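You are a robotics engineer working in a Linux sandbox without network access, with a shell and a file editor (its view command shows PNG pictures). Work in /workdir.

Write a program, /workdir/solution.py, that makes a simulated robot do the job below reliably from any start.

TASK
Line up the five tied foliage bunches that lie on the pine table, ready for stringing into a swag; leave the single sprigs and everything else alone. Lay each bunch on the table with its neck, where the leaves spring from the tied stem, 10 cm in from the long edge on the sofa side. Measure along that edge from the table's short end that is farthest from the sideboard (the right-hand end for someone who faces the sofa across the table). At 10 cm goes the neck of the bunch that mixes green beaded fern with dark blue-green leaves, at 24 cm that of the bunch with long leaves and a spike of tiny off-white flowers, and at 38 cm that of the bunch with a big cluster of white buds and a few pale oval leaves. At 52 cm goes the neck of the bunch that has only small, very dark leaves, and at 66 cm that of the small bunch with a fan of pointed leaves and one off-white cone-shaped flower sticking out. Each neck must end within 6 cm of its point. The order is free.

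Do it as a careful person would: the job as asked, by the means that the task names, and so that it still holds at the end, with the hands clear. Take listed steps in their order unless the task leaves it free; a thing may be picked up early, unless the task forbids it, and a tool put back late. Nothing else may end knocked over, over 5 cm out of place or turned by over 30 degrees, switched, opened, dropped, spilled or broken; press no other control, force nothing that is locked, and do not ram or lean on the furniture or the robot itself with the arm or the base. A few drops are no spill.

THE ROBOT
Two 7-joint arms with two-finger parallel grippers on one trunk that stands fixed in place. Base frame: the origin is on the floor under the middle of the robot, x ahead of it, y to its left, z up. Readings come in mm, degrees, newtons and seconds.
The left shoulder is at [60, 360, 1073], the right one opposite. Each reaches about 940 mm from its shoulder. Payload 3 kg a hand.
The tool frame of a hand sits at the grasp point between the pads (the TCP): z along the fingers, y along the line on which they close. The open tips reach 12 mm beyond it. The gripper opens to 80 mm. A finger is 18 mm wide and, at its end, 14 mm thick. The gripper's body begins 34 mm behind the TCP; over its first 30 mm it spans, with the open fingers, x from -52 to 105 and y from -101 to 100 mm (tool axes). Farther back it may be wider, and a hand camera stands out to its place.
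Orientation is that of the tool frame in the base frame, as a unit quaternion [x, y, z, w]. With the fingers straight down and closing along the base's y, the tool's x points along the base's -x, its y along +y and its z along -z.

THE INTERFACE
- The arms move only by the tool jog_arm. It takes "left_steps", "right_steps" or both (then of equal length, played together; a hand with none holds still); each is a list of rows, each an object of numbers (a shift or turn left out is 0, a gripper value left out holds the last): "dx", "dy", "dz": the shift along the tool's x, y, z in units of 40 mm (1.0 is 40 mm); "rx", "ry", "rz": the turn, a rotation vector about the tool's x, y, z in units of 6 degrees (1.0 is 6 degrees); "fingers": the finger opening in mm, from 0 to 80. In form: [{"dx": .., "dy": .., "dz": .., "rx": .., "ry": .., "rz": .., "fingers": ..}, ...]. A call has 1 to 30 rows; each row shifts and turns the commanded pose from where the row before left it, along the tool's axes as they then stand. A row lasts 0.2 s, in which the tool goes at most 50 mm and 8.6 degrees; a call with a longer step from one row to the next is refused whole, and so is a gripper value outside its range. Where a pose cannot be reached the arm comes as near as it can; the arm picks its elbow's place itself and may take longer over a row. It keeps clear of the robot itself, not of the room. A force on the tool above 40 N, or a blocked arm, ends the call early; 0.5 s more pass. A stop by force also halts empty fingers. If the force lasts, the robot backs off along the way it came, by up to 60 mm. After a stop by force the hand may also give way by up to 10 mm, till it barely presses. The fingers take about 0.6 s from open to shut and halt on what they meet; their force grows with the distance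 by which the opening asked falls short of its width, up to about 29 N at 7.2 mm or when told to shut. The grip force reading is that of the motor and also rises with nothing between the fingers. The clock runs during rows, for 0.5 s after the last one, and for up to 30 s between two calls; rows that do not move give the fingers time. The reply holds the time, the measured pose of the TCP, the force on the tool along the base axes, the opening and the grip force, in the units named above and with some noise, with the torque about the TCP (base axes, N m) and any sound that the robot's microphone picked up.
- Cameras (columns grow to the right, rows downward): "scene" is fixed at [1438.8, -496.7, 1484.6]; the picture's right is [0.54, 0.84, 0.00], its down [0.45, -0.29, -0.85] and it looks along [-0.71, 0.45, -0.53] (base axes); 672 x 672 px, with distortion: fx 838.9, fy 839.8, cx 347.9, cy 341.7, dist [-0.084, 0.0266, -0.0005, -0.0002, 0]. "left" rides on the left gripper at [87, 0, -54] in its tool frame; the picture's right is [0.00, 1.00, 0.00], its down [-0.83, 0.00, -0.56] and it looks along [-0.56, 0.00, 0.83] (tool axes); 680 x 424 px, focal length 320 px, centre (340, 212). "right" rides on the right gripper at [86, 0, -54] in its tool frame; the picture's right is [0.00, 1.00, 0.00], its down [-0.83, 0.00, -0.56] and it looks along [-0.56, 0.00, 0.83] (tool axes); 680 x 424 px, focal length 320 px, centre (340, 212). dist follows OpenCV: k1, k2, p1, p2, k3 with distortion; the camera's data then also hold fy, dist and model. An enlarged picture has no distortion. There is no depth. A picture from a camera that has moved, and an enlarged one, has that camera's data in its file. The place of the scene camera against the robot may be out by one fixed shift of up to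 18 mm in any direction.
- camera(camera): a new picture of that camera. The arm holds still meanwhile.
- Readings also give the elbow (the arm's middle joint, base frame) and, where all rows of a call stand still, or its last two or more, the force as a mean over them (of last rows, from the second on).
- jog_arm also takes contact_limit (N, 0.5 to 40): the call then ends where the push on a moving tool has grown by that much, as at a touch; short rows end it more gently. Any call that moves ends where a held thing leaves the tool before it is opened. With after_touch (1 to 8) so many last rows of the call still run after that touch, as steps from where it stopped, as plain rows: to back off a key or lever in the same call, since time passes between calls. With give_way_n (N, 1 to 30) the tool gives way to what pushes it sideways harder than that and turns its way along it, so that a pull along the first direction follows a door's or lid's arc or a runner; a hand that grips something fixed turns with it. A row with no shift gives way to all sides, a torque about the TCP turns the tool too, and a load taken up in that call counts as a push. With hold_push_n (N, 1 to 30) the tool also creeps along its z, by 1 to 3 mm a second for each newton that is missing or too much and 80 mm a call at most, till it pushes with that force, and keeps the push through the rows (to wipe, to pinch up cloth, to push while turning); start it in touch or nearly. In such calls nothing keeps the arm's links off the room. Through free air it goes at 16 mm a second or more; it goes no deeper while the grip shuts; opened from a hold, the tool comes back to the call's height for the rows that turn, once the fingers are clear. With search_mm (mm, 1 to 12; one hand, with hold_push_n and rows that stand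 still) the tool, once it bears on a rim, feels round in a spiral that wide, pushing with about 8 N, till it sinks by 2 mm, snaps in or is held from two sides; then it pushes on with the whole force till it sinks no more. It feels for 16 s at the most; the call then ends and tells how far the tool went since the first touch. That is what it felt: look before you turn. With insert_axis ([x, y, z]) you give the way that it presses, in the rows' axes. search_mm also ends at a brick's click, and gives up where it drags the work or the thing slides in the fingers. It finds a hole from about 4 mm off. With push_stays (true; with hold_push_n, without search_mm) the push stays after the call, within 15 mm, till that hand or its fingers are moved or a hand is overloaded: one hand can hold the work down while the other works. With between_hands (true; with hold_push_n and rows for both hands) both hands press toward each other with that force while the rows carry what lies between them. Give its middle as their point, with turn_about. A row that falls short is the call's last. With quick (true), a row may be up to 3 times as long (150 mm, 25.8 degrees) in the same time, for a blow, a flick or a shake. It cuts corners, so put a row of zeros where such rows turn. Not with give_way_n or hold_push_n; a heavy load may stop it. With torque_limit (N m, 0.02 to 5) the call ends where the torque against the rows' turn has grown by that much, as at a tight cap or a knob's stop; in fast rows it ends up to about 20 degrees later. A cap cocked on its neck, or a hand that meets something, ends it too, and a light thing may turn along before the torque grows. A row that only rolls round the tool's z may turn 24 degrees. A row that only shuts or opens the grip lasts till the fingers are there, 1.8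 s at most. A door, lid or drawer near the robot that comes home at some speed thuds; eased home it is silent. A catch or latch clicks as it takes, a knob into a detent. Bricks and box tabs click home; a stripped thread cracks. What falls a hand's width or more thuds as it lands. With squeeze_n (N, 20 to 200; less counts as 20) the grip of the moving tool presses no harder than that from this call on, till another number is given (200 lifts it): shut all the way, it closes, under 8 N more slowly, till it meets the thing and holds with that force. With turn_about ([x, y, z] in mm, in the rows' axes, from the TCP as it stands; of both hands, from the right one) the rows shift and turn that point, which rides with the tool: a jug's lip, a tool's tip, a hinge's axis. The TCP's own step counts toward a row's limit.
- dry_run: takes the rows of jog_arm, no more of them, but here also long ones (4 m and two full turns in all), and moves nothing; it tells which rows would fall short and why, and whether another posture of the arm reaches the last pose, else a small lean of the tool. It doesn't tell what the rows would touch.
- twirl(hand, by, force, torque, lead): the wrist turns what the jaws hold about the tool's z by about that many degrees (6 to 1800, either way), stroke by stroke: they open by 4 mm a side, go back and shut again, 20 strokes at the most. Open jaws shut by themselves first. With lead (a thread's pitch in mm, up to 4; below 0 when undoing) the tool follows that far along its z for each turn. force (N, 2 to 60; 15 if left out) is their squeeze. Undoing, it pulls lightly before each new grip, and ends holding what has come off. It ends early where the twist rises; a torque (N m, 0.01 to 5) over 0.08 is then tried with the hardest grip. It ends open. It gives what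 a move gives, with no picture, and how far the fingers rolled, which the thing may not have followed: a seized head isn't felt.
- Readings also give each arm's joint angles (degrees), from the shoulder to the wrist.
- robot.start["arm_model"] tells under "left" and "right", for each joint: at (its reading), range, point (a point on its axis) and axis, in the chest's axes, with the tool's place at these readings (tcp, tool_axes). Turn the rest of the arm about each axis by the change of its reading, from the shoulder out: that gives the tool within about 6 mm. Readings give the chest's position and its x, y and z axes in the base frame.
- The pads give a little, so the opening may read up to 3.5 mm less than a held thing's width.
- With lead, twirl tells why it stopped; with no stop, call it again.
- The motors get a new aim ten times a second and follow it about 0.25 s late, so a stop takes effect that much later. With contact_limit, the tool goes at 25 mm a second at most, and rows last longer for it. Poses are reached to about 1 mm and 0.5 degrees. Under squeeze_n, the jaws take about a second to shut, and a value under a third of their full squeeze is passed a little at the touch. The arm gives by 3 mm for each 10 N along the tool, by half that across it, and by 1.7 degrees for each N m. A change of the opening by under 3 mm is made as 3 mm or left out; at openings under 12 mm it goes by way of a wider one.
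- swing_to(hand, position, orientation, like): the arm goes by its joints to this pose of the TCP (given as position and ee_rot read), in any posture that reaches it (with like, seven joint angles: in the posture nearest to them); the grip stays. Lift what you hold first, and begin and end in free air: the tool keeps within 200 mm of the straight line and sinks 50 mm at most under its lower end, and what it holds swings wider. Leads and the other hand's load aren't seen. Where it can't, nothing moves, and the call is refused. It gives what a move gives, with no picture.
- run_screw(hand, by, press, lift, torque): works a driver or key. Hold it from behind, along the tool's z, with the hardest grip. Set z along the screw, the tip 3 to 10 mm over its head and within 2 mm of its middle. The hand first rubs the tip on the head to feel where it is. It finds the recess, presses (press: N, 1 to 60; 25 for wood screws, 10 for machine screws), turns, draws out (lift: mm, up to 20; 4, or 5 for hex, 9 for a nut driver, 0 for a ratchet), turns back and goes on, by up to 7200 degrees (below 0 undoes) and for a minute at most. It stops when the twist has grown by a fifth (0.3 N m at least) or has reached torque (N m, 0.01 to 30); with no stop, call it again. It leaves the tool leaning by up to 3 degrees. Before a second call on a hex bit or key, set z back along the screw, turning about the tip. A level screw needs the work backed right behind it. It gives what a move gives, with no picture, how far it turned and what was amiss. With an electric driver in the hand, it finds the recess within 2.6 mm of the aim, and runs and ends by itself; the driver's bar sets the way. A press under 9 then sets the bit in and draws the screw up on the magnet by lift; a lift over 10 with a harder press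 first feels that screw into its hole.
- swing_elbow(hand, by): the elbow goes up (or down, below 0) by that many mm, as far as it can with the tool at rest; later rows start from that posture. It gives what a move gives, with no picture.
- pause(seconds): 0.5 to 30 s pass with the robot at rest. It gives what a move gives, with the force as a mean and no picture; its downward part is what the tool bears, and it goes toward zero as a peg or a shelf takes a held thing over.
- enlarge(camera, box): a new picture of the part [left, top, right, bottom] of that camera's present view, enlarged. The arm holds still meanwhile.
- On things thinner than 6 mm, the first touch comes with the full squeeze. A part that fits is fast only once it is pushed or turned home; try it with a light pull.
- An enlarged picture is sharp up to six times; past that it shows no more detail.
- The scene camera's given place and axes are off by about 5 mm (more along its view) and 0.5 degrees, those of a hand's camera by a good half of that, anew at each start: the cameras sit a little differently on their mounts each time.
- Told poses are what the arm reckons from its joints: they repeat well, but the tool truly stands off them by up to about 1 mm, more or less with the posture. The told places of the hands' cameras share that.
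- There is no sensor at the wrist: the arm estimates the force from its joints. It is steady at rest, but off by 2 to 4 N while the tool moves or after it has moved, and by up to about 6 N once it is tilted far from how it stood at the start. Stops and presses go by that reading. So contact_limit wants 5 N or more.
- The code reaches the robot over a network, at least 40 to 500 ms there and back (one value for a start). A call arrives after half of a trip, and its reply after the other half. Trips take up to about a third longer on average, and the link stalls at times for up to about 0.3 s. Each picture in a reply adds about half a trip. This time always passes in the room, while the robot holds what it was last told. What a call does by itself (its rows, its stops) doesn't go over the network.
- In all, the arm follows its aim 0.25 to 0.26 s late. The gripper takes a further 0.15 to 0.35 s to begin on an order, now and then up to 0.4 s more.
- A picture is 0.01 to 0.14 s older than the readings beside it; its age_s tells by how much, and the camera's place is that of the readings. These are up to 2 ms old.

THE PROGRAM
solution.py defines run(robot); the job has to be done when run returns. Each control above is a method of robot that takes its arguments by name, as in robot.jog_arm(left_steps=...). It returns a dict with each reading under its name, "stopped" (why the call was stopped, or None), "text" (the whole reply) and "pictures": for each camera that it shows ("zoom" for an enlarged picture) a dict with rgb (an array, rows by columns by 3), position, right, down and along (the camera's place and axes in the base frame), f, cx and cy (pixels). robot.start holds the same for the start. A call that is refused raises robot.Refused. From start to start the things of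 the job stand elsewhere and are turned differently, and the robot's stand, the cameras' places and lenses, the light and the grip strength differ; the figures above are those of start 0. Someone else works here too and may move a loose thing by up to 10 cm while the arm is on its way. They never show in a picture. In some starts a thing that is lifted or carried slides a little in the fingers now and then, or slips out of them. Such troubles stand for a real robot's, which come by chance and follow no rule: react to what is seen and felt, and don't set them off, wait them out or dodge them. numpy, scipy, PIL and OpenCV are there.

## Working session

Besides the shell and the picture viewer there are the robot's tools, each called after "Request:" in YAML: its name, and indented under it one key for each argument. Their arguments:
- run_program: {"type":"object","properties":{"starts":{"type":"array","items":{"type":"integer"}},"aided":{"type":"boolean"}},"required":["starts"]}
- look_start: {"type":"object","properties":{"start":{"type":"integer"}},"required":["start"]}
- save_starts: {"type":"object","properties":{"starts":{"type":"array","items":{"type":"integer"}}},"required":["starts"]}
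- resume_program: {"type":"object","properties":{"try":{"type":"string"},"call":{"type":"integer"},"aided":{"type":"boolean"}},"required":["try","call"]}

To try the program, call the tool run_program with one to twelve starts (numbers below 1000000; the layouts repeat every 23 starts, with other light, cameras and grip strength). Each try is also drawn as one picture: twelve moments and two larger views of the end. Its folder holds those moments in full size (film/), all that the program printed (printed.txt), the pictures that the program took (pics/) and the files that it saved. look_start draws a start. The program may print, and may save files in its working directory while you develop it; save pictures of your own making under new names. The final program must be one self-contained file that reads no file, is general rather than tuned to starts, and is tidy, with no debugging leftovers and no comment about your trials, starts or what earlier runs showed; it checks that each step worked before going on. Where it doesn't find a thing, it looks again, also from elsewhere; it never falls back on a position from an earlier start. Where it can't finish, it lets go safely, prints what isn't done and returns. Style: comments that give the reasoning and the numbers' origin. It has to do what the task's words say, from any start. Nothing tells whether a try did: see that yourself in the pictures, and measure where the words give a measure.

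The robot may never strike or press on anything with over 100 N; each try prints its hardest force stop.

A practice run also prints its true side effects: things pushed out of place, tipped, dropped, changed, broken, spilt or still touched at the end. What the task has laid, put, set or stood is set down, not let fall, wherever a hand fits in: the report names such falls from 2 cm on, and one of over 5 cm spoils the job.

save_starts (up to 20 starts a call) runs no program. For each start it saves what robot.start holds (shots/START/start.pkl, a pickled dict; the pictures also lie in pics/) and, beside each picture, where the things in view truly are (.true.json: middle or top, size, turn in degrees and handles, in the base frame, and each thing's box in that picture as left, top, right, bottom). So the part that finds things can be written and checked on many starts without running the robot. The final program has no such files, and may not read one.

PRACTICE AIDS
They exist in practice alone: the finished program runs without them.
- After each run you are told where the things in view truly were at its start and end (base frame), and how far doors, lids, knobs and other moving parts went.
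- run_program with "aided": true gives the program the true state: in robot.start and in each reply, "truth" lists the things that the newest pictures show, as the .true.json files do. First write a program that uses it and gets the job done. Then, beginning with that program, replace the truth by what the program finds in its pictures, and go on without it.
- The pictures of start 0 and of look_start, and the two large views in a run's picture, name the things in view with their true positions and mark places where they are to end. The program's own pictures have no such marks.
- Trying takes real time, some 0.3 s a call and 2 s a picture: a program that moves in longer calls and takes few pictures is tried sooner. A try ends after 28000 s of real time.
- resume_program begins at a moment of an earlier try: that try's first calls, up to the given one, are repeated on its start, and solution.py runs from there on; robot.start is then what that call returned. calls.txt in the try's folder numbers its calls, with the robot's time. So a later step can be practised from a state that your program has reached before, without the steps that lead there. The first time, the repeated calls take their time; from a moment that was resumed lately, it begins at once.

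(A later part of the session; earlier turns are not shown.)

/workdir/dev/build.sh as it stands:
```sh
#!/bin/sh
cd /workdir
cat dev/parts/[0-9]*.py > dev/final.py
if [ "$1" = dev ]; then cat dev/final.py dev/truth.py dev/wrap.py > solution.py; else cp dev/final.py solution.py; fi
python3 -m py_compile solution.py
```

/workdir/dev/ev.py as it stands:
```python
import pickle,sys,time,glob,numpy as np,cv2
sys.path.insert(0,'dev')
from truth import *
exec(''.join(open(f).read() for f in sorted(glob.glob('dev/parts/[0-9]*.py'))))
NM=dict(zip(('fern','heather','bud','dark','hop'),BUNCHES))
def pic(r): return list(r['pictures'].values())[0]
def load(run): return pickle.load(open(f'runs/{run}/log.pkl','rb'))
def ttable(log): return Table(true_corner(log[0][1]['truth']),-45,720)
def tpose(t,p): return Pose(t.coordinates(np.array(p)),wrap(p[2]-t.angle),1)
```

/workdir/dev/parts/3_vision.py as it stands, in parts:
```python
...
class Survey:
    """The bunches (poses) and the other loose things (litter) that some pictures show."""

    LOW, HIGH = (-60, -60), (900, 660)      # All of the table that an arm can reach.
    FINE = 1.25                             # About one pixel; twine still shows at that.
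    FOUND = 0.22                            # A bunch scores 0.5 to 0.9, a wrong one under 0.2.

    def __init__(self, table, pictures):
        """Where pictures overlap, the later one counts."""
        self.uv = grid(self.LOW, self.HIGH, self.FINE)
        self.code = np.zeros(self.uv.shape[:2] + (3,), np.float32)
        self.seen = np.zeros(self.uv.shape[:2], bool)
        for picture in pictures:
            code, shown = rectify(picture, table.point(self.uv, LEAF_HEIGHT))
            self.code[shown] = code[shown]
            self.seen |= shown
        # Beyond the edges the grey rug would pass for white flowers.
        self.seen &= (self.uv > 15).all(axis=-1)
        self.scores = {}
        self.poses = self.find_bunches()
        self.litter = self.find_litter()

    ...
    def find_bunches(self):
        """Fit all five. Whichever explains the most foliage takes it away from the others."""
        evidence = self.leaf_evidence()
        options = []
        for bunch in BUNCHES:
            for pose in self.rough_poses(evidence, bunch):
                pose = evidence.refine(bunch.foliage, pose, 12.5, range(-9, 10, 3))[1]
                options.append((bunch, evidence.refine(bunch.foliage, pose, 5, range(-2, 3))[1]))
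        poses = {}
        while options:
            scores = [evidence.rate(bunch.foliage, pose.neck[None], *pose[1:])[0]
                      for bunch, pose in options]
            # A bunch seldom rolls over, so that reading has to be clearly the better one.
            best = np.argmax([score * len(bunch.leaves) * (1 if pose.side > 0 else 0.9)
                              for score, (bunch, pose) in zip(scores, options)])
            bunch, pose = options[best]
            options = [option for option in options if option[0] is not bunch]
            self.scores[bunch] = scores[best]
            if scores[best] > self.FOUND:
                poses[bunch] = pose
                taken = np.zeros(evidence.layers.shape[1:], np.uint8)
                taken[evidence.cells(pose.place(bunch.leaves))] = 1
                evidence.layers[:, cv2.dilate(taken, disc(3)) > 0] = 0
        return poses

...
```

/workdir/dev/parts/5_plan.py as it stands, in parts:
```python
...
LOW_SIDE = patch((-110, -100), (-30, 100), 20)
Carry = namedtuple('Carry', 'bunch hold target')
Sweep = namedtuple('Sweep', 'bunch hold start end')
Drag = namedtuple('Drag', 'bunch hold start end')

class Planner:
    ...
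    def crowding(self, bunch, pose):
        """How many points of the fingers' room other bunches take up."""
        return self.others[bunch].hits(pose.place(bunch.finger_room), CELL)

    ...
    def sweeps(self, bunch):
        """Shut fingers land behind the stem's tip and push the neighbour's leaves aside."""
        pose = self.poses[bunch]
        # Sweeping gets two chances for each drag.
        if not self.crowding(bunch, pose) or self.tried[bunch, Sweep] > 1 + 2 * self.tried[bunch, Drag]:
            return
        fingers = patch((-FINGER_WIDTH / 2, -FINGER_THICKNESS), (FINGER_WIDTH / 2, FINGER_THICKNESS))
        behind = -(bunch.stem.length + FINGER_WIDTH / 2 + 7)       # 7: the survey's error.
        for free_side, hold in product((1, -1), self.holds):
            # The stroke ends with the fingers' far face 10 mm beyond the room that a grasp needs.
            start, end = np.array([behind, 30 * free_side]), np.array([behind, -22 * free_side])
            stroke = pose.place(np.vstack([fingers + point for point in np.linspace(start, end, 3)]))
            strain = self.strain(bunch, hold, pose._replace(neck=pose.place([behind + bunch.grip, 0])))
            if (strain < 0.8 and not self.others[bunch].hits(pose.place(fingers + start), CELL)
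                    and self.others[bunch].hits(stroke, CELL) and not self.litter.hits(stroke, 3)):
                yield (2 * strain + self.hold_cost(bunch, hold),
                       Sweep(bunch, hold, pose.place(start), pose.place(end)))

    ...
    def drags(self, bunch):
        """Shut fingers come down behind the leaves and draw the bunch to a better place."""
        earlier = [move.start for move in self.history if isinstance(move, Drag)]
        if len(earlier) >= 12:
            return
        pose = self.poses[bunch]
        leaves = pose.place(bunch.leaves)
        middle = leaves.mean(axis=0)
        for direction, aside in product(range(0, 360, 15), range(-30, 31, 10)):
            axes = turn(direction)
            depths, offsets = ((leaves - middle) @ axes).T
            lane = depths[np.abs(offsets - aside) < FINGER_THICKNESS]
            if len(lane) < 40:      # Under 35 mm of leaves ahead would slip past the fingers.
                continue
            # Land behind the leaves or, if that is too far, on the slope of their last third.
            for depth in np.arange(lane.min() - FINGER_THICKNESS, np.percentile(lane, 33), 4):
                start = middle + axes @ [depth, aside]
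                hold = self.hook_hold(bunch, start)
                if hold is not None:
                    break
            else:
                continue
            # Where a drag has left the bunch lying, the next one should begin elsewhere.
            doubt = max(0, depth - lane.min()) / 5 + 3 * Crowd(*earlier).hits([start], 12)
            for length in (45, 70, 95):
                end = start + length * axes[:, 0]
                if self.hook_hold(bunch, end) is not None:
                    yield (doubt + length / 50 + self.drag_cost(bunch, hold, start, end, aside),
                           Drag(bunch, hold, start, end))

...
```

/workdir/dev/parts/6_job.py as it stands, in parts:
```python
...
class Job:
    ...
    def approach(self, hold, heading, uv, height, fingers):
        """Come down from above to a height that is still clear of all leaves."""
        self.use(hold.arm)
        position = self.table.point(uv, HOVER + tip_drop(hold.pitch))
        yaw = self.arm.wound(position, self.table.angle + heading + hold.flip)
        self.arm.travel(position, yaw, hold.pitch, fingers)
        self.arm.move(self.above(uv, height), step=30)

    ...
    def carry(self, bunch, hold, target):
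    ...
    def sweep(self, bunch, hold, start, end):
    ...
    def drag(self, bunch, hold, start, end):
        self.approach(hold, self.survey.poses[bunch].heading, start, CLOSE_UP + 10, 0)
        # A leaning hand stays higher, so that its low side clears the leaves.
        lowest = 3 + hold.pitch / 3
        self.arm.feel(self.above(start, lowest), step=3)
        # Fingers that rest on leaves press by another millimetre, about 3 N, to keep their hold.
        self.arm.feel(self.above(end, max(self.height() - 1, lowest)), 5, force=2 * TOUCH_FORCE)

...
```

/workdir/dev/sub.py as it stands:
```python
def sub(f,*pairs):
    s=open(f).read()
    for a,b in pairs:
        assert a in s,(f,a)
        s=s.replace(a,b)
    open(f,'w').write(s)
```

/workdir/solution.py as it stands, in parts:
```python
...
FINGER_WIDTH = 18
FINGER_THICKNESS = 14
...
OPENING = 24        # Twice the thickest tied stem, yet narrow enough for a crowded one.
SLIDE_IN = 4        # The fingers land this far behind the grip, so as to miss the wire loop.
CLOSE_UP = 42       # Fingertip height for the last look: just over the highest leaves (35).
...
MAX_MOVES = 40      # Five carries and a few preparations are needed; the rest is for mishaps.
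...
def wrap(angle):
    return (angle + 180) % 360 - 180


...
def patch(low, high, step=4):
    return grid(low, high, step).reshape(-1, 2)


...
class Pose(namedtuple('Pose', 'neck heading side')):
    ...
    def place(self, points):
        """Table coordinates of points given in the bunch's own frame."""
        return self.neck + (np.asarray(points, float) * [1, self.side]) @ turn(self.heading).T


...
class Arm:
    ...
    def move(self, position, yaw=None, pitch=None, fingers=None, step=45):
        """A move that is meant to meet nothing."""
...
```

```bash
cd /workdir && cat dev/parts/6_job.py; sed -n 80,140p dev/parts/2_bunches.py; cat dev/truth.py dev/wrap.py
```

```text
# ---------------------------------------------------------------- the job

class Job:
    # Camera places in front of the robot from which to look down for the table's corner.
    OVERVIEWS = ((480, 120, 1180), (480, -10, 1180), (400, 250, 1180), (400, -120, 1180))
    # Where on the table the camera stands for a survey. From the first place, 440 mm up, four
    # enlarged parts cover the whole line and all that lies in reach behind it.
    STATIONS = ((370, 100), (560, 180), (180, 180))
    STEM_FOUND = 0.55       # A stem scores 0.65 to 1 in its close-up, anything else under 0.5.

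    def __init__(self, robot):
        self.robot = robot
        self.arms = [Arm(robot, 'left'), Arm(robot, 'right')]
        self.table = self.survey = None
        self.sightings = []
        self.history = []       # The moves begun so far.
        self.retries = Counter()        # Of an arm's calibration, and of a bunch's close-up.
        self.setbacks = 0       # Moves that have failed in a row.
        self.holding = False

    # -- getting about

    def height(self):
        """Of the fingertips above the table."""
        return self.arm.position[2] - tip_drop(self.arm.pitch) - self.table.top

    def above(self, uv, height):
        """The TCP's position with the fingertips at this height over a table point."""
        return self.table.point(uv, height + tip_drop(self.arm.pitch))

    def straight_to(self, height):
        return self.arm.position + [0, 0, height - self.height()]

    def rise(self):
        """Straight up, and slowly while the fingers are still among leaves."""
        if self.table is None:
            return
        for height, step in ((CLOSE_UP, 15), (HOVER, 40)):
            if self.height() < height - 5:
                self.arm.glide(self.straight_to(height), self.arm.yaw, self.arm.pitch, step)

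    def withdraw(self):
        """Leave the table with an empty hand, however the last move has ended."""
        if self.holding:
            self.set_down()
        self.rise()
        if self.arm.tangled:
            self.arm.park()

    def use(self, arm):
        """Only one arm is over the table at a time."""
        self.rise()
        for other in self.arms:
            if other is not arm:
                other.park()
        self.arm = arm

    def approach(self, hold, heading, uv, height, fingers):
        """Come down from above to a height that is still clear of all leaves."""
        self.use(hold.arm)
        position = self.table.point(uv, HOVER + tip_drop(hold.pitch))
        yaw = self.arm.wound(position, self.table.angle + heading + hold.flip)
        self.arm.travel(position, yaw, hold.pitch, fingers)
        self.arm.move(self.above(uv, height), step=30)

    # -- looking

    def find_table(self):
        self.use(self.arm)
        for place in self.OVERVIEWS:
            try:
                self.withdraw()
                self.arm.aim_camera(np.array(place), 0, CAMERA_TILT)
                picture = self.arm.look()
                sighting = sight_corner(picture)
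            except Trouble:
                continue
            if sighting is not None:
                self.sightings.append((picture['position'], *sighting))
                for earlier in self.sightings[:-1]:
                    self.table = triangulate_table([earlier, self.sightings[-1]])
                    if self.table is not None:
                        self.sightings = [earlier, self.sightings[-1]]
                        return
        raise Trouble("the table's corner was not found")

    def look_round(self):
        """Survey the table: from further places if a bunch is missing or moves keep failing."""
        self.withdraw()
        pictures = []
        for count in range(len(self.STATIONS)):
            station = self.STATIONS[(self.setbacks // 2 + count) % len(self.STATIONS)]
            for pitch in (0, 25):       # The far half, then the near half.
                self.arm.aim_camera(self.table.point(station, 440), self.table.angle + 90, pitch)
                pictures += [self.arm.look([left, 0, left + 450, FINGER_ROW]) for left in (230, 0)]
            self.survey = Survey(self.table, pictures)
            if len(self.survey.poses) == len(BUNCHES):
                return

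    def calibrate(self, arm):
        """Touch a bare spot for the table's height, and check the camera on the fingertips.

        A grasp has to be right to about 3 mm, which the camera's told place alone is not.
        """
        things = Crowd(self.survey.litter,
                       *(pose.place(bunch.body) for bunch, pose in self.survey.poses.items()))

        def merit(uv):
            position = self.table.point(uv)
            return min(things.gaps(uv), 110) - 100 * arm.strain(position, arm.easy_yaw(position), 0)

        spots = sorted(patch((100, 80), (660, 440), 40), key=merit, reverse=True)
        spot = spots[2 * self.retries[arm] % 10]
        self.retries[arm] += 1
        heading = arm.easy_yaw(self.table.point(spot)) - self.table.angle
        # The height from two pictures may be out by 15 mm.
        self.approach(Hold(arm, 0, 0), heading, spot, 55, OPENING)
        if not arm.feel(self.above(spot, -20)) or self.height() > 20:
            raise Trouble('the fingers did not meet the table where it should be')
        top = self.table.top + self.height()
        arm.move(self.straight_to(self.height() + 15))
        picture = arm.look()
        seen = fingertip_pixel(picture)
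        if seen is None:
            raise Trouble('the spot for the touch was not bare')
        *told, depth = project(picture, arm.position + arm.rotation.apply(FINGERTIP_EDGE))
        arm.camera_shift = (told - seen) * depth / picture['f']
        corner = np.mean([eye + ray * (eye[2] - top) for eye, ray, _ in self.sightings], axis=0)
        self.table = Table(corner[:2], self.table.angle, top)

    # -- the three moves

    def grasp(self, bunch, hold):
        """Take the stem just behind the wire loop, with the fingertips down on the table."""
        pose = self.survey.poses[bunch]
        self.approach(hold, pose.heading, pose.place([-bunch.grip - SLIDE_IN, 0]), CLOSE_UP, OPENING)
        arm = self.arm
        score, seen = fit_stem(self.table, arm.look(), bunch, pose)
        if score > self.STEM_FOUND:
            pose = seen
        elif self.retries[bunch] < 3:       # After that it is hidden, not gone.
            self.retries[bunch] += 1
            raise Trouble('its stem is not where the survey showed it')
        yaw = arm.yaw + wrap(self.table.angle + pose.heading + hold.flip - arm.yaw)
        # A finger that lands on the loop stops 2 to 4 mm high; then try again farther back.
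        for back in (bunch.grip, bunch.grip + SLIDE_IN):
            landing = pose.place([-back - SLIDE_IN, 0])
            arm.move(self.straight_to(CLOSE_UP))
            arm.move(self.above(landing, CLOSE_UP), yaw)
            # Aim well into the table: only a stop by touch takes the pressure off again.
            arm.feel(self.above(landing, -6), step=2)
            if self.height() < 1.6:
                break
        else:
            raise Trouble('the fingers landed on something')
        # Pads that press on the table jam as they close, so slide in a little above it.
        level = max(self.height(), 0) + 0.5
        arm.glide(self.straight_to(level), yaw, hold.pitch, 2)
        arm.glide(self.above(pose.place([-back, 0]), level), yaw, hold.pitch, 2)
        self.holding = True
        arm.set_fingers(0)
        # The pads give, so a stem may read thinner; a loop or leaves add 5 mm or more.
        if not 0.4 * bunch.pinch < arm.opening < bunch.pinch + 4:
            raise Trouble(f'the fingers closed to {arm.opening:.0f} mm, not on the bare stem')
        return pose._replace(neck=pose.place([bunch.grip - back, 0]))

    def set_down(self):
        """Lower what the hand holds until it rests, and only then open."""
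        for _ in range(2):      # Drooping leaves may meet the table first.
            if self.arm.opening > 1 and self.height() > 3:
                self.arm.feel(self.straight_to(0.5), step=4)
        # Open no wider than needed, so as not to push twine or leaves about.
        self.arm.set_fingers(min(self.arm.opening + 12, 80))
        self.holding = False

    def carry(self, bunch, hold, target):
        pose = self.grasp(bunch, hold)
        arm = self.arm
        site = target.place([-bunch.grip, 0])
        yaw = arm.wound(self.table.point(site), self.table.angle + target.heading + hold.flip)
        arm.move(self.straight_to(CARRY), step=9)
        arm.move(self.above(site, CARRY), yaw, step=30)
        if arm.opening < 0.4 * bunch.pinch:
            raise Trouble('it slipped out of the fingers')
        self.set_down()
        # Back away from the loop before rising, or a finger could hook it.
        away = self.above(target.place([-bunch.grip - SLIDE_IN, 0]), self.height() + 0.5)
        arm.glide(away, arm.yaw, arm.pitch, 4)

    def sweep(self, bunch, hold, start, end):
        self.approach(hold, self.survey.poses[bunch].heading, start, CLOSE_UP, 0)
        # 3 mm over the table the fingers catch every leaf, yet pass over twine.
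        self.arm.feel(self.above(start, 3), step=4)
        if self.height() > 7:
            raise Trouble('the fingers landed on something')
        self.arm.feel(self.above(end, 3), step=5)
        # Ease off the leaves, so that they don't ride up with the fingers.
        ease = self.above(start, 3) - self.arm.position
        self.arm.feel(self.arm.position + ease * 5 / max(np.linalg.norm(ease), 5), step=5)

    def drag(self, bunch, hold, start, end):
        self.approach(hold, self.survey.poses[bunch].heading, start, CLOSE_UP + 10, 0)
        # A leaning hand stays higher, so that its low side clears the leaves.
        lowest = 3 + hold.pitch / 3
        self.arm.feel(self.above(start, lowest), step=3)
        # Fingers that rest on leaves press by another millimetre, about 3 N, to keep their hold.
        self.arm.feel(self.above(end, max(self.height() - 1, lowest)), 5, force=2 * TOUCH_FORCE)

    # -- putting it together

    def work(self):
        self.find_table()
        actions = {Carry: self.carry, Sweep: self.sweep, Drag: self.drag}
        for _ in range(MAX_MOVES):
            try:
                self.look_round()
                planner = Planner(self.table, self.survey, self.arms, self.arm, self.history)
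                move = planner.next_move()
                if move is None:
                    # Before giving up, see the table from each station.
                    if planner.finished() or self.setbacks >= 2 * len(self.STATIONS):
                        return
                    raise Trouble('no useful move was seen')
                if move.hold.arm.camera_shift is None:
                    self.calibrate(move.hold.arm)
                    continue
                print(f'{type(move).__name__}: {move.bunch.name}, {move.hold.arm.side} arm')
                self.history.append(move)
                actions[type(move)](*move)
                self.setbacks = 0
            except (Trouble, self.robot.Refused) as trouble:
                print(f'  That did not work: {trouble}')
                self.setbacks += 1
        self.look_round()

    def report(self):
        poses = self.survey.poses if self.survey else {}
        for bunch in BUNCHES:
            if bunch not in poses:
                print(f'NOT DONE: the {bunch.name} was not found')
                continue
            miss = np.linalg.norm(poses[bunch].neck - bunch.goal)
            verdict = 'Done' if miss < TOLERANCE else 'NOT DONE'
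            print(f'{verdict}: the neck of the {bunch.name} is {miss:.0f} mm from its point')


def run(robot):
    job = Job(robot)
    try:
        job.work()
    except (Trouble, robot.Refused) as trouble:
        print(f'Stopped: {trouble}')
        with suppress(Trouble, robot.Refused):
            job.withdraw()
    job.report()
          .................t....ttt
          .......................tt
          ........................t
          """),
    Bunch('dark leaf bunch', goal=520, height=19, grip=27, pinch=6,
          stem=Stem(51.5, 10, 3), loop=Loop(-10, -11.5, 3, 4.5), drawing="""
          ............f
          ...........ff
          ...........f
          ..........dddd...dd
          .......ddddddddddddddd
          ..dddddddddddddddddddd.ddd
          .dddddddddddddddddddddddd
          .ddddddddddddddddddddddddd
          .ddddddddddddddddddddddd.d
          =fdddddddddddddddddddddddddd
          .fddddddddddddddddddddddddddd.d
          ..dddddddddddddddddddddddddddd
          ..ddddddddddddddddddddddddddddd
          ..dddddddddddddddddddddddddd
          ...ddddddddddddddddddddddd
          ......ddddddddddddddddd
          ...........d..dddd
          """),
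    Bunch('cone flower bunch', goal=660, height=11, grip=26, pinch=4.5,
          stem=Stem(31.5, 10, 3), loop=Loop(-12, -11.5, 3, 4.5), drawing="""
          .....................wwwww
          ...................wwwwwww
          ..................fwwwwwww
          ............f.....ffwwwww
          ...........f.....fffwwww
          ..........f.....ffffwww
          ........ff...ffff
          .......fff.ffff
          .....tttdddww
          ....ftttddddf
          ....ftttddddffff
          ..ffftttttttt
          =fffttttttttttttt
          ..fftttttttttttttt
          ...tttttttttttt
          ...tttttttttttt
          ..ttttttttttttttt
          ..tttttttttttttttt
          ..tttttttttttttt
          ..ttttttttttttttt
          ..tttttttttttttttt
          ..tttttttttttttttt
          ...ttttttttttttttt
          ...tttttttttttttttt
          ....ttttttttttt...t
          ......tt..tttttt
          .......t....ttt
          ..............tt
          """),
]


import numpy as np, json
NAMES={'trailing fern bunch':'fern','white heather bunch':'heather','white bud bunch':'bud','dark eucalyptus bunch':'dark','white hop bunch':'hop'}
# reference: centre, yaw, neck, heading
REF={'hop':((593,-163),127,(591,-153),127-34),'dark':((790,37),132,(784,24),49),'fern':((434,132),135,(431,110),135-66),
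     'bud':((575,119),135,(602,106.5),176),'heather':((565,168),135,(545,189),-9)}
def rot2(a):
    a=np.radians(a); return np.array([[np.cos(a),-np.sin(a)],[np.sin(a),np.cos(a)]])
def true_poses(things):
    out={}
    for t in things:
        n=NAMES.get(t['name'])
        if n and 'yaw' in t:
            c,y,k,h=REF[n]
            p=np.array(t['centre'][:2])+rot2(t['yaw']-y)@(np.array(k)-np.array(c))
            out[n]=(p[0],p[1],(h+t['yaw']-y+180)%360-180)
    return out
def true_corner(things):
    for t in things:
        if t['name']=='pine table':
            return np.array(t['top'][:2])+np.array([219.6-929,163+95])
def start_things(s):
    T={}
    for c in ['scene','left','right']:
        for t in json.load(open(f'shots/{s}/pics/000_{c}.true.json'))['things']: T[t['name']]=t
    return list(T.values())


# ---- dev only
import pickle as _pk
_run=run; MAXCALL=10000
def run(robot):
    log=[('',robot.start)]; T={}; st={'tag':'','n':0}; jf=open('jog.txt','w')
    NM=dict(zip(BUNCHES,('fern','heather','bud','dark','hop')))
    class P:
        start=robot.start; Refused=robot.Refused
        def __getattr__(s,k):
            def f(**a):
                if st['n']>=MAXCALL: raise SystemExit
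                r=getattr(robot,k)(**a)
                if 'truth' in r: T.update(true_poses(r['truth']))
                st['n']+=1
                if k in('camera','enlarge'): log.append((st['tag'],r))
                else:
                    sd='left' if ('left_steps' in a or a.get('hand')=='left') else 'right'
                    ax=Rotation.from_quat(r[sd+'_ee_rot']).as_matrix()
                    ex=[l for l in r['text'].split('\n') if not l.startswith(('t:','left_','right_','chest','stops so','left joints','right joints'))]
                    jf.write('%d %s %s %s y%d p%d w%.1f J%s F%s %s\n'%(st['n'],k[:3],sd[0],np.round(r[sd+'_position'],1).tolist(),wrap(bearing(ax[:2,1])-90),np.degrees(np.arctan2(ax[2,0],-ax[2,2])),r[sd+'_grip_width'],np.round(r[sd+'_joint angles']).astype(int).tolist(),np.round(r[sd+'_force']).astype(int).tolist(),' | '.join(ex)[:150]+(' STOPS'+r['text'].split('stops so far:')[1][:3] if 'stops so far' in r['text'] else ''))); jf.flush()
                return r
            return f
    def err(t,b,p):
        if NM[b] not in T: return ''
        q=T[NM[b]]; e=(p.neck-t.coordinates(np.array(q)))@turn(q[2]-t.angle); return '(%.1f %.1f %d%s)'%(*e,wrap(p.heading+t.angle-q[2]),'' if p.side>0 else 'M')
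    g=globals(); fs=g['fit_stem']; meta=[]
    def fit(t,pic,b,pose):
        s,p=fs(t,pic,b,pose); print('   fit %.2f'%s,err(t,b,pose),err(t,b,p),end=''); meta.append(('fit',len(log)-1,NM[b],dict(pic,rgb=None),vars(t).copy(),tuple(pose),T.get(NM[b]))); return s,p
    g['fit_stem']=fit
    lr=Job.look_round; gr=Job.grasp; ca=Job.calibrate; cy=Job.carry; ft=Job.find_table
    def look(s):
        st['tag']='survey'; n=len(log); lr(s); st['tag']='other'; v=s.survey
        meta.append(('survey',n,len(log),s.arm.camera_shift,vars(s.table).copy(),dict(T)))
        bad=[b for b in BUNCHES if b not in v.poses or v.scores[b]<.36 or (NM[b] in T and (v.poses[b].side<0 or np.linalg.norm(v.poses[b].neck-s.table.coordinates(np.array(T[NM[b]])))>15))]
        if bad: print('   survey',*['%s %.2f %s'%(NM[b],v.scores.get(b,0),err(s.table,b,v.poses[b]) if b in v.poses else 'MISS') for b in bad])
    def grasp(s,b,h):
        try: return gr(s,b,h)
        finally: print(' f%d p%d h%.1f w%.1f'%(h.flip,h.pitch,s.height(),s.arm.opening))
    def cal(s,a):
        t=s.table.top; ca(s,a); print('   cal',a.side,a.camera_shift.round(1),'%.1f %.1f'%(t,s.table.top),s.table.corner.round(),round(s.table.angle,1))
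    Job.look_round=look; Job.grasp=grasp; Job.calibrate=cal
    try: _run(P())
    finally: _pk.dump((log,meta),open('log2.pkl','wb'))
```

```bash
cd /workdir && awk 'length>100{print FILENAME":"FNR": "length}' dev/parts/*.py; cat dev/sub.py; python3 -m pyflakes dev/final.py 2>&1 | head; cat dev/t6.py | head -60; ls runs | tail -8; ls runs/023_* | head -30
```

```text
dev/parts/5_plan.py:169: 104
dev/parts/5_plan.py:171: 101
dev/parts/5_plan.py:176: 101
dev/parts/5_plan.py:177: 103
dev/parts/6_job.py:137: 101
def sub(f,*pairs):
    s=open(f).read()
    for a,b in pairs:
        assert a in s,(f,a)
        s=s.replace(a,b)
    open(f,'w').write(s)
python3.13: No module named pyflakes
exec(open('dev/ev.py').read())
import motion
assert np.allclose(tool_rotation(40,20).as_matrix(),motion.tool_rotation(40,20).as_matrix())
class R: pass
tw=np.vstack([np.linspace(a,b,20) for a,b in (((323,13),(388,55)),((388,55),(398,138)),((398,138),(352,171)),((536,268),(586,293)))])
for s in range(23):
    r=R(); r.start=pickle.load(open(f'shots/{s}/start.pkl','rb')); th=start_things(s); t=Table(true_corner(th),-45,720)
    sv=R(); sv.poses={NM[n]:tpose(t,p) for n,p in true_poses(th).items()}; sv.litter=tw
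    arms=[Arm(r,'left'),Arm(r,'right')]; arm=arms[0]; tried=[]; o=[]; t0=time.time(); inv={v:k for k,v in NM.items()}
    for i in range(15):
        pl=Planner(t,sv,arms,arm,tried); m=pl.next_move()
        if m is None: break
        tried.append(m); arm=m.hold.arm; x='%s:%s'%(inv[m.bunch][:2],arm.side[0])
        if type(m) is Carry:
            sv.poses[m.bunch]=m.target; x+='%s%s'%('F' if m.hold.flip else '',m.hold.pitch or '')
            if (m.target.neck!=m.bunch.goal).any() or m.target.heading!=90: x+='(%d,%d,%d)'%(*m.target.neck,m.target.heading)
        elif type(m) is Sweep:
            x+='SW'; h=sv.poses[NM['heather']]
            if inv[m.bunch]=='bud': sv.poses[NM['heather']]=h._replace(heading=h.heading+13)
        else:
            p=sv.poses[m.bunch]; d=m.end-m.start; mid=p.place(m.bunch.leaves.mean(0)); a=((m.start-mid)@turn(bearing(d)))[1]; sh=d*45**2/(45**2+a*a); sw=-np.degrees(np.linalg.norm(sh)*a/45**2)
            x+='DR[p%d at(%d,%d) dir%d L%d sw%d]'%(m.hold.pitch,*((m.start-p.neck)@turn(p.heading)),wrap(bearing(d)-p.heading),np.linalg.norm(d),sw); sv.poses[m.bunch]=Pose(mid+sh+turn(sw)@(p.neck-mid),p.heading+sw,1)
        o.append(x)
    print(s,' '.join(o),'' if not pl.waiting else 'LEFT','%.0fs'%(time.time()-t0))
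020_start34
020_start35
021_start34
022_start34
023_start31
023_start34
023_start35
023_start45
runs/023_start31:
calls.txt
film
film.png
jog.txt
log2.pkl
pics
printed.txt
solution.py

runs/023_start34:
calls.txt
film
film.png
jog.txt
log2.pkl
pics
printed.txt
solution.py

runs/023_start35:
calls.txt
film
film.png
jog.txt
log2.pkl
pics
printed.txt
solution.py
```

```bash
cd /workdir && python3 - <<'E'
import sys; sys.path.insert(0,'dev')
from sub import sub
sub('dev/parts/3_vision.py',
 ("    FOUND = 0.22                            # A bunch scores 0.5 to 0.9, a wrong one under 0.2.\n",
  "    FOUND = 0.22                            # Of 1: low, since others may cover half a bunch.\n"),
 ("        self.scores = {}\n",""),
 ("            self.scores[bunch] = scores[best]\n",""))
sub('dev/parts/5_plan.py',
 ("""Carry = namedtuple('Carry', 'bunch hold target')
Sweep = namedtuple('Sweep', 'bunch hold start end')
""","""# The three kinds of move. A target is a Pose; start and end are the fingertips' table points.
Carry = namedtuple('Carry', 'bunch hold target')
Sweep = namedtuple('Sweep', 'bunch hold start end')
"""),
 ("""        # Sweeping gets two chances for each drag.
        if not self.crowding(bunch, pose) or self.tried[bunch, Sweep] > 1 + 2 * self.tried[bunch, Drag]:
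            return
        fingers = patch((-FINGER_WIDTH / 2, -FINGER_THICKNESS), (FINGER_WIDTH / 2, FINGER_THICKNESS))
""","""        # Sweeping gets two chances, and two more after each drag.
        chances = 2 + 2 * self.tried[bunch, Drag]
        if not self.crowding(bunch, pose) or self.tried[bunch, Sweep] >= chances:
            return
        half = np.array([FINGER_WIDTH / 2, FINGER_THICKNESS])
        fingers = patch(-half, half)
"""),
 ("""            stroke = pose.place(np.vstack([fingers + point for point in np.linspace(start, end, 3)]))
            strain = self.strain(bunch, hold, pose._replace(neck=pose.place([behind + bunch.grip, 0])))
""","""            stroke = pose.place(np.vstack([fingers + stop for stop in np.linspace(start, end, 3)]))
            # The arm stands as if it held a bunch that lay that much farther back.
            as_if = pose._replace(neck=pose.place([behind + bunch.grip, 0]))
            strain = self.strain(bunch, hold, as_if)
"""),
 ("""        earlier = [move.start for move in self.history if isinstance(move, Drag)]
        if len(earlier) >= 12:
""","""        earlier = [move.start for move in self.history if isinstance(move, Drag)]
        if len(earlier) >= MAX_MOVES // 3:      # Keep most of the moves for carrying.
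"""))
sub('dev/parts/6_job.py',
 ("    STEM_FOUND = 0.55       # A stem scores 0.65 to 1 in its close-up, anything else under 0.5.\n",
  "    STEM_FOUND = 0.55       # Of 1: more than a stick, a tip or a ring alone can score (0.4).\n"),
 ("""        self.approach(hold, pose.heading, pose.place([-bunch.grip - SLIDE_IN, 0]), CLOSE_UP, OPENING)
""","""        landing = pose.place([-bunch.grip - SLIDE_IN, 0])
        self.approach(hold, pose.heading, landing, CLOSE_UP, OPENING)
"""),
 ("""    def carry(self, bunch, hold, target):
""","""    def carry(self, bunch, hold, target):
        \"\"\"Take a bunch by its stem, carry it low over the table and lay it at the target.\"\"\"
"""),
 ("""    def sweep(self, bunch, hold, start, end):
""","""    def sweep(self, bunch, hold, start, end):
        \"\"\"Push a neighbour's leaves away from the stem with the side of the shut fingers.\"\"\"
"""),
 ("""    def drag(self, bunch, hold, start, end):
""","""    def drag(self, bunch, hold, start, end):
        \"\"\"Hook the shut fingers behind the leaves and draw the bunch over the table.\"\"\"
"""))
sub('dev/wrap.py',
 ("or v.scores[b]<.36 ",""),
 ("'%s %.2f %s'%(NM[b],v.scores.get(b,0),err","'%s %s'%(NM[b],err"))
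E
grep -n "scores" dev/ev.py dev/wrap.py | head; awk 'length>100{print FILENAME":"FNR": "length}' dev/parts/*.py; sh dev/build.sh; wc solution.py; grep -n "truth\|pickle\|open(" solution.py
```

```text
 1217  6985 61097 solution.py
```

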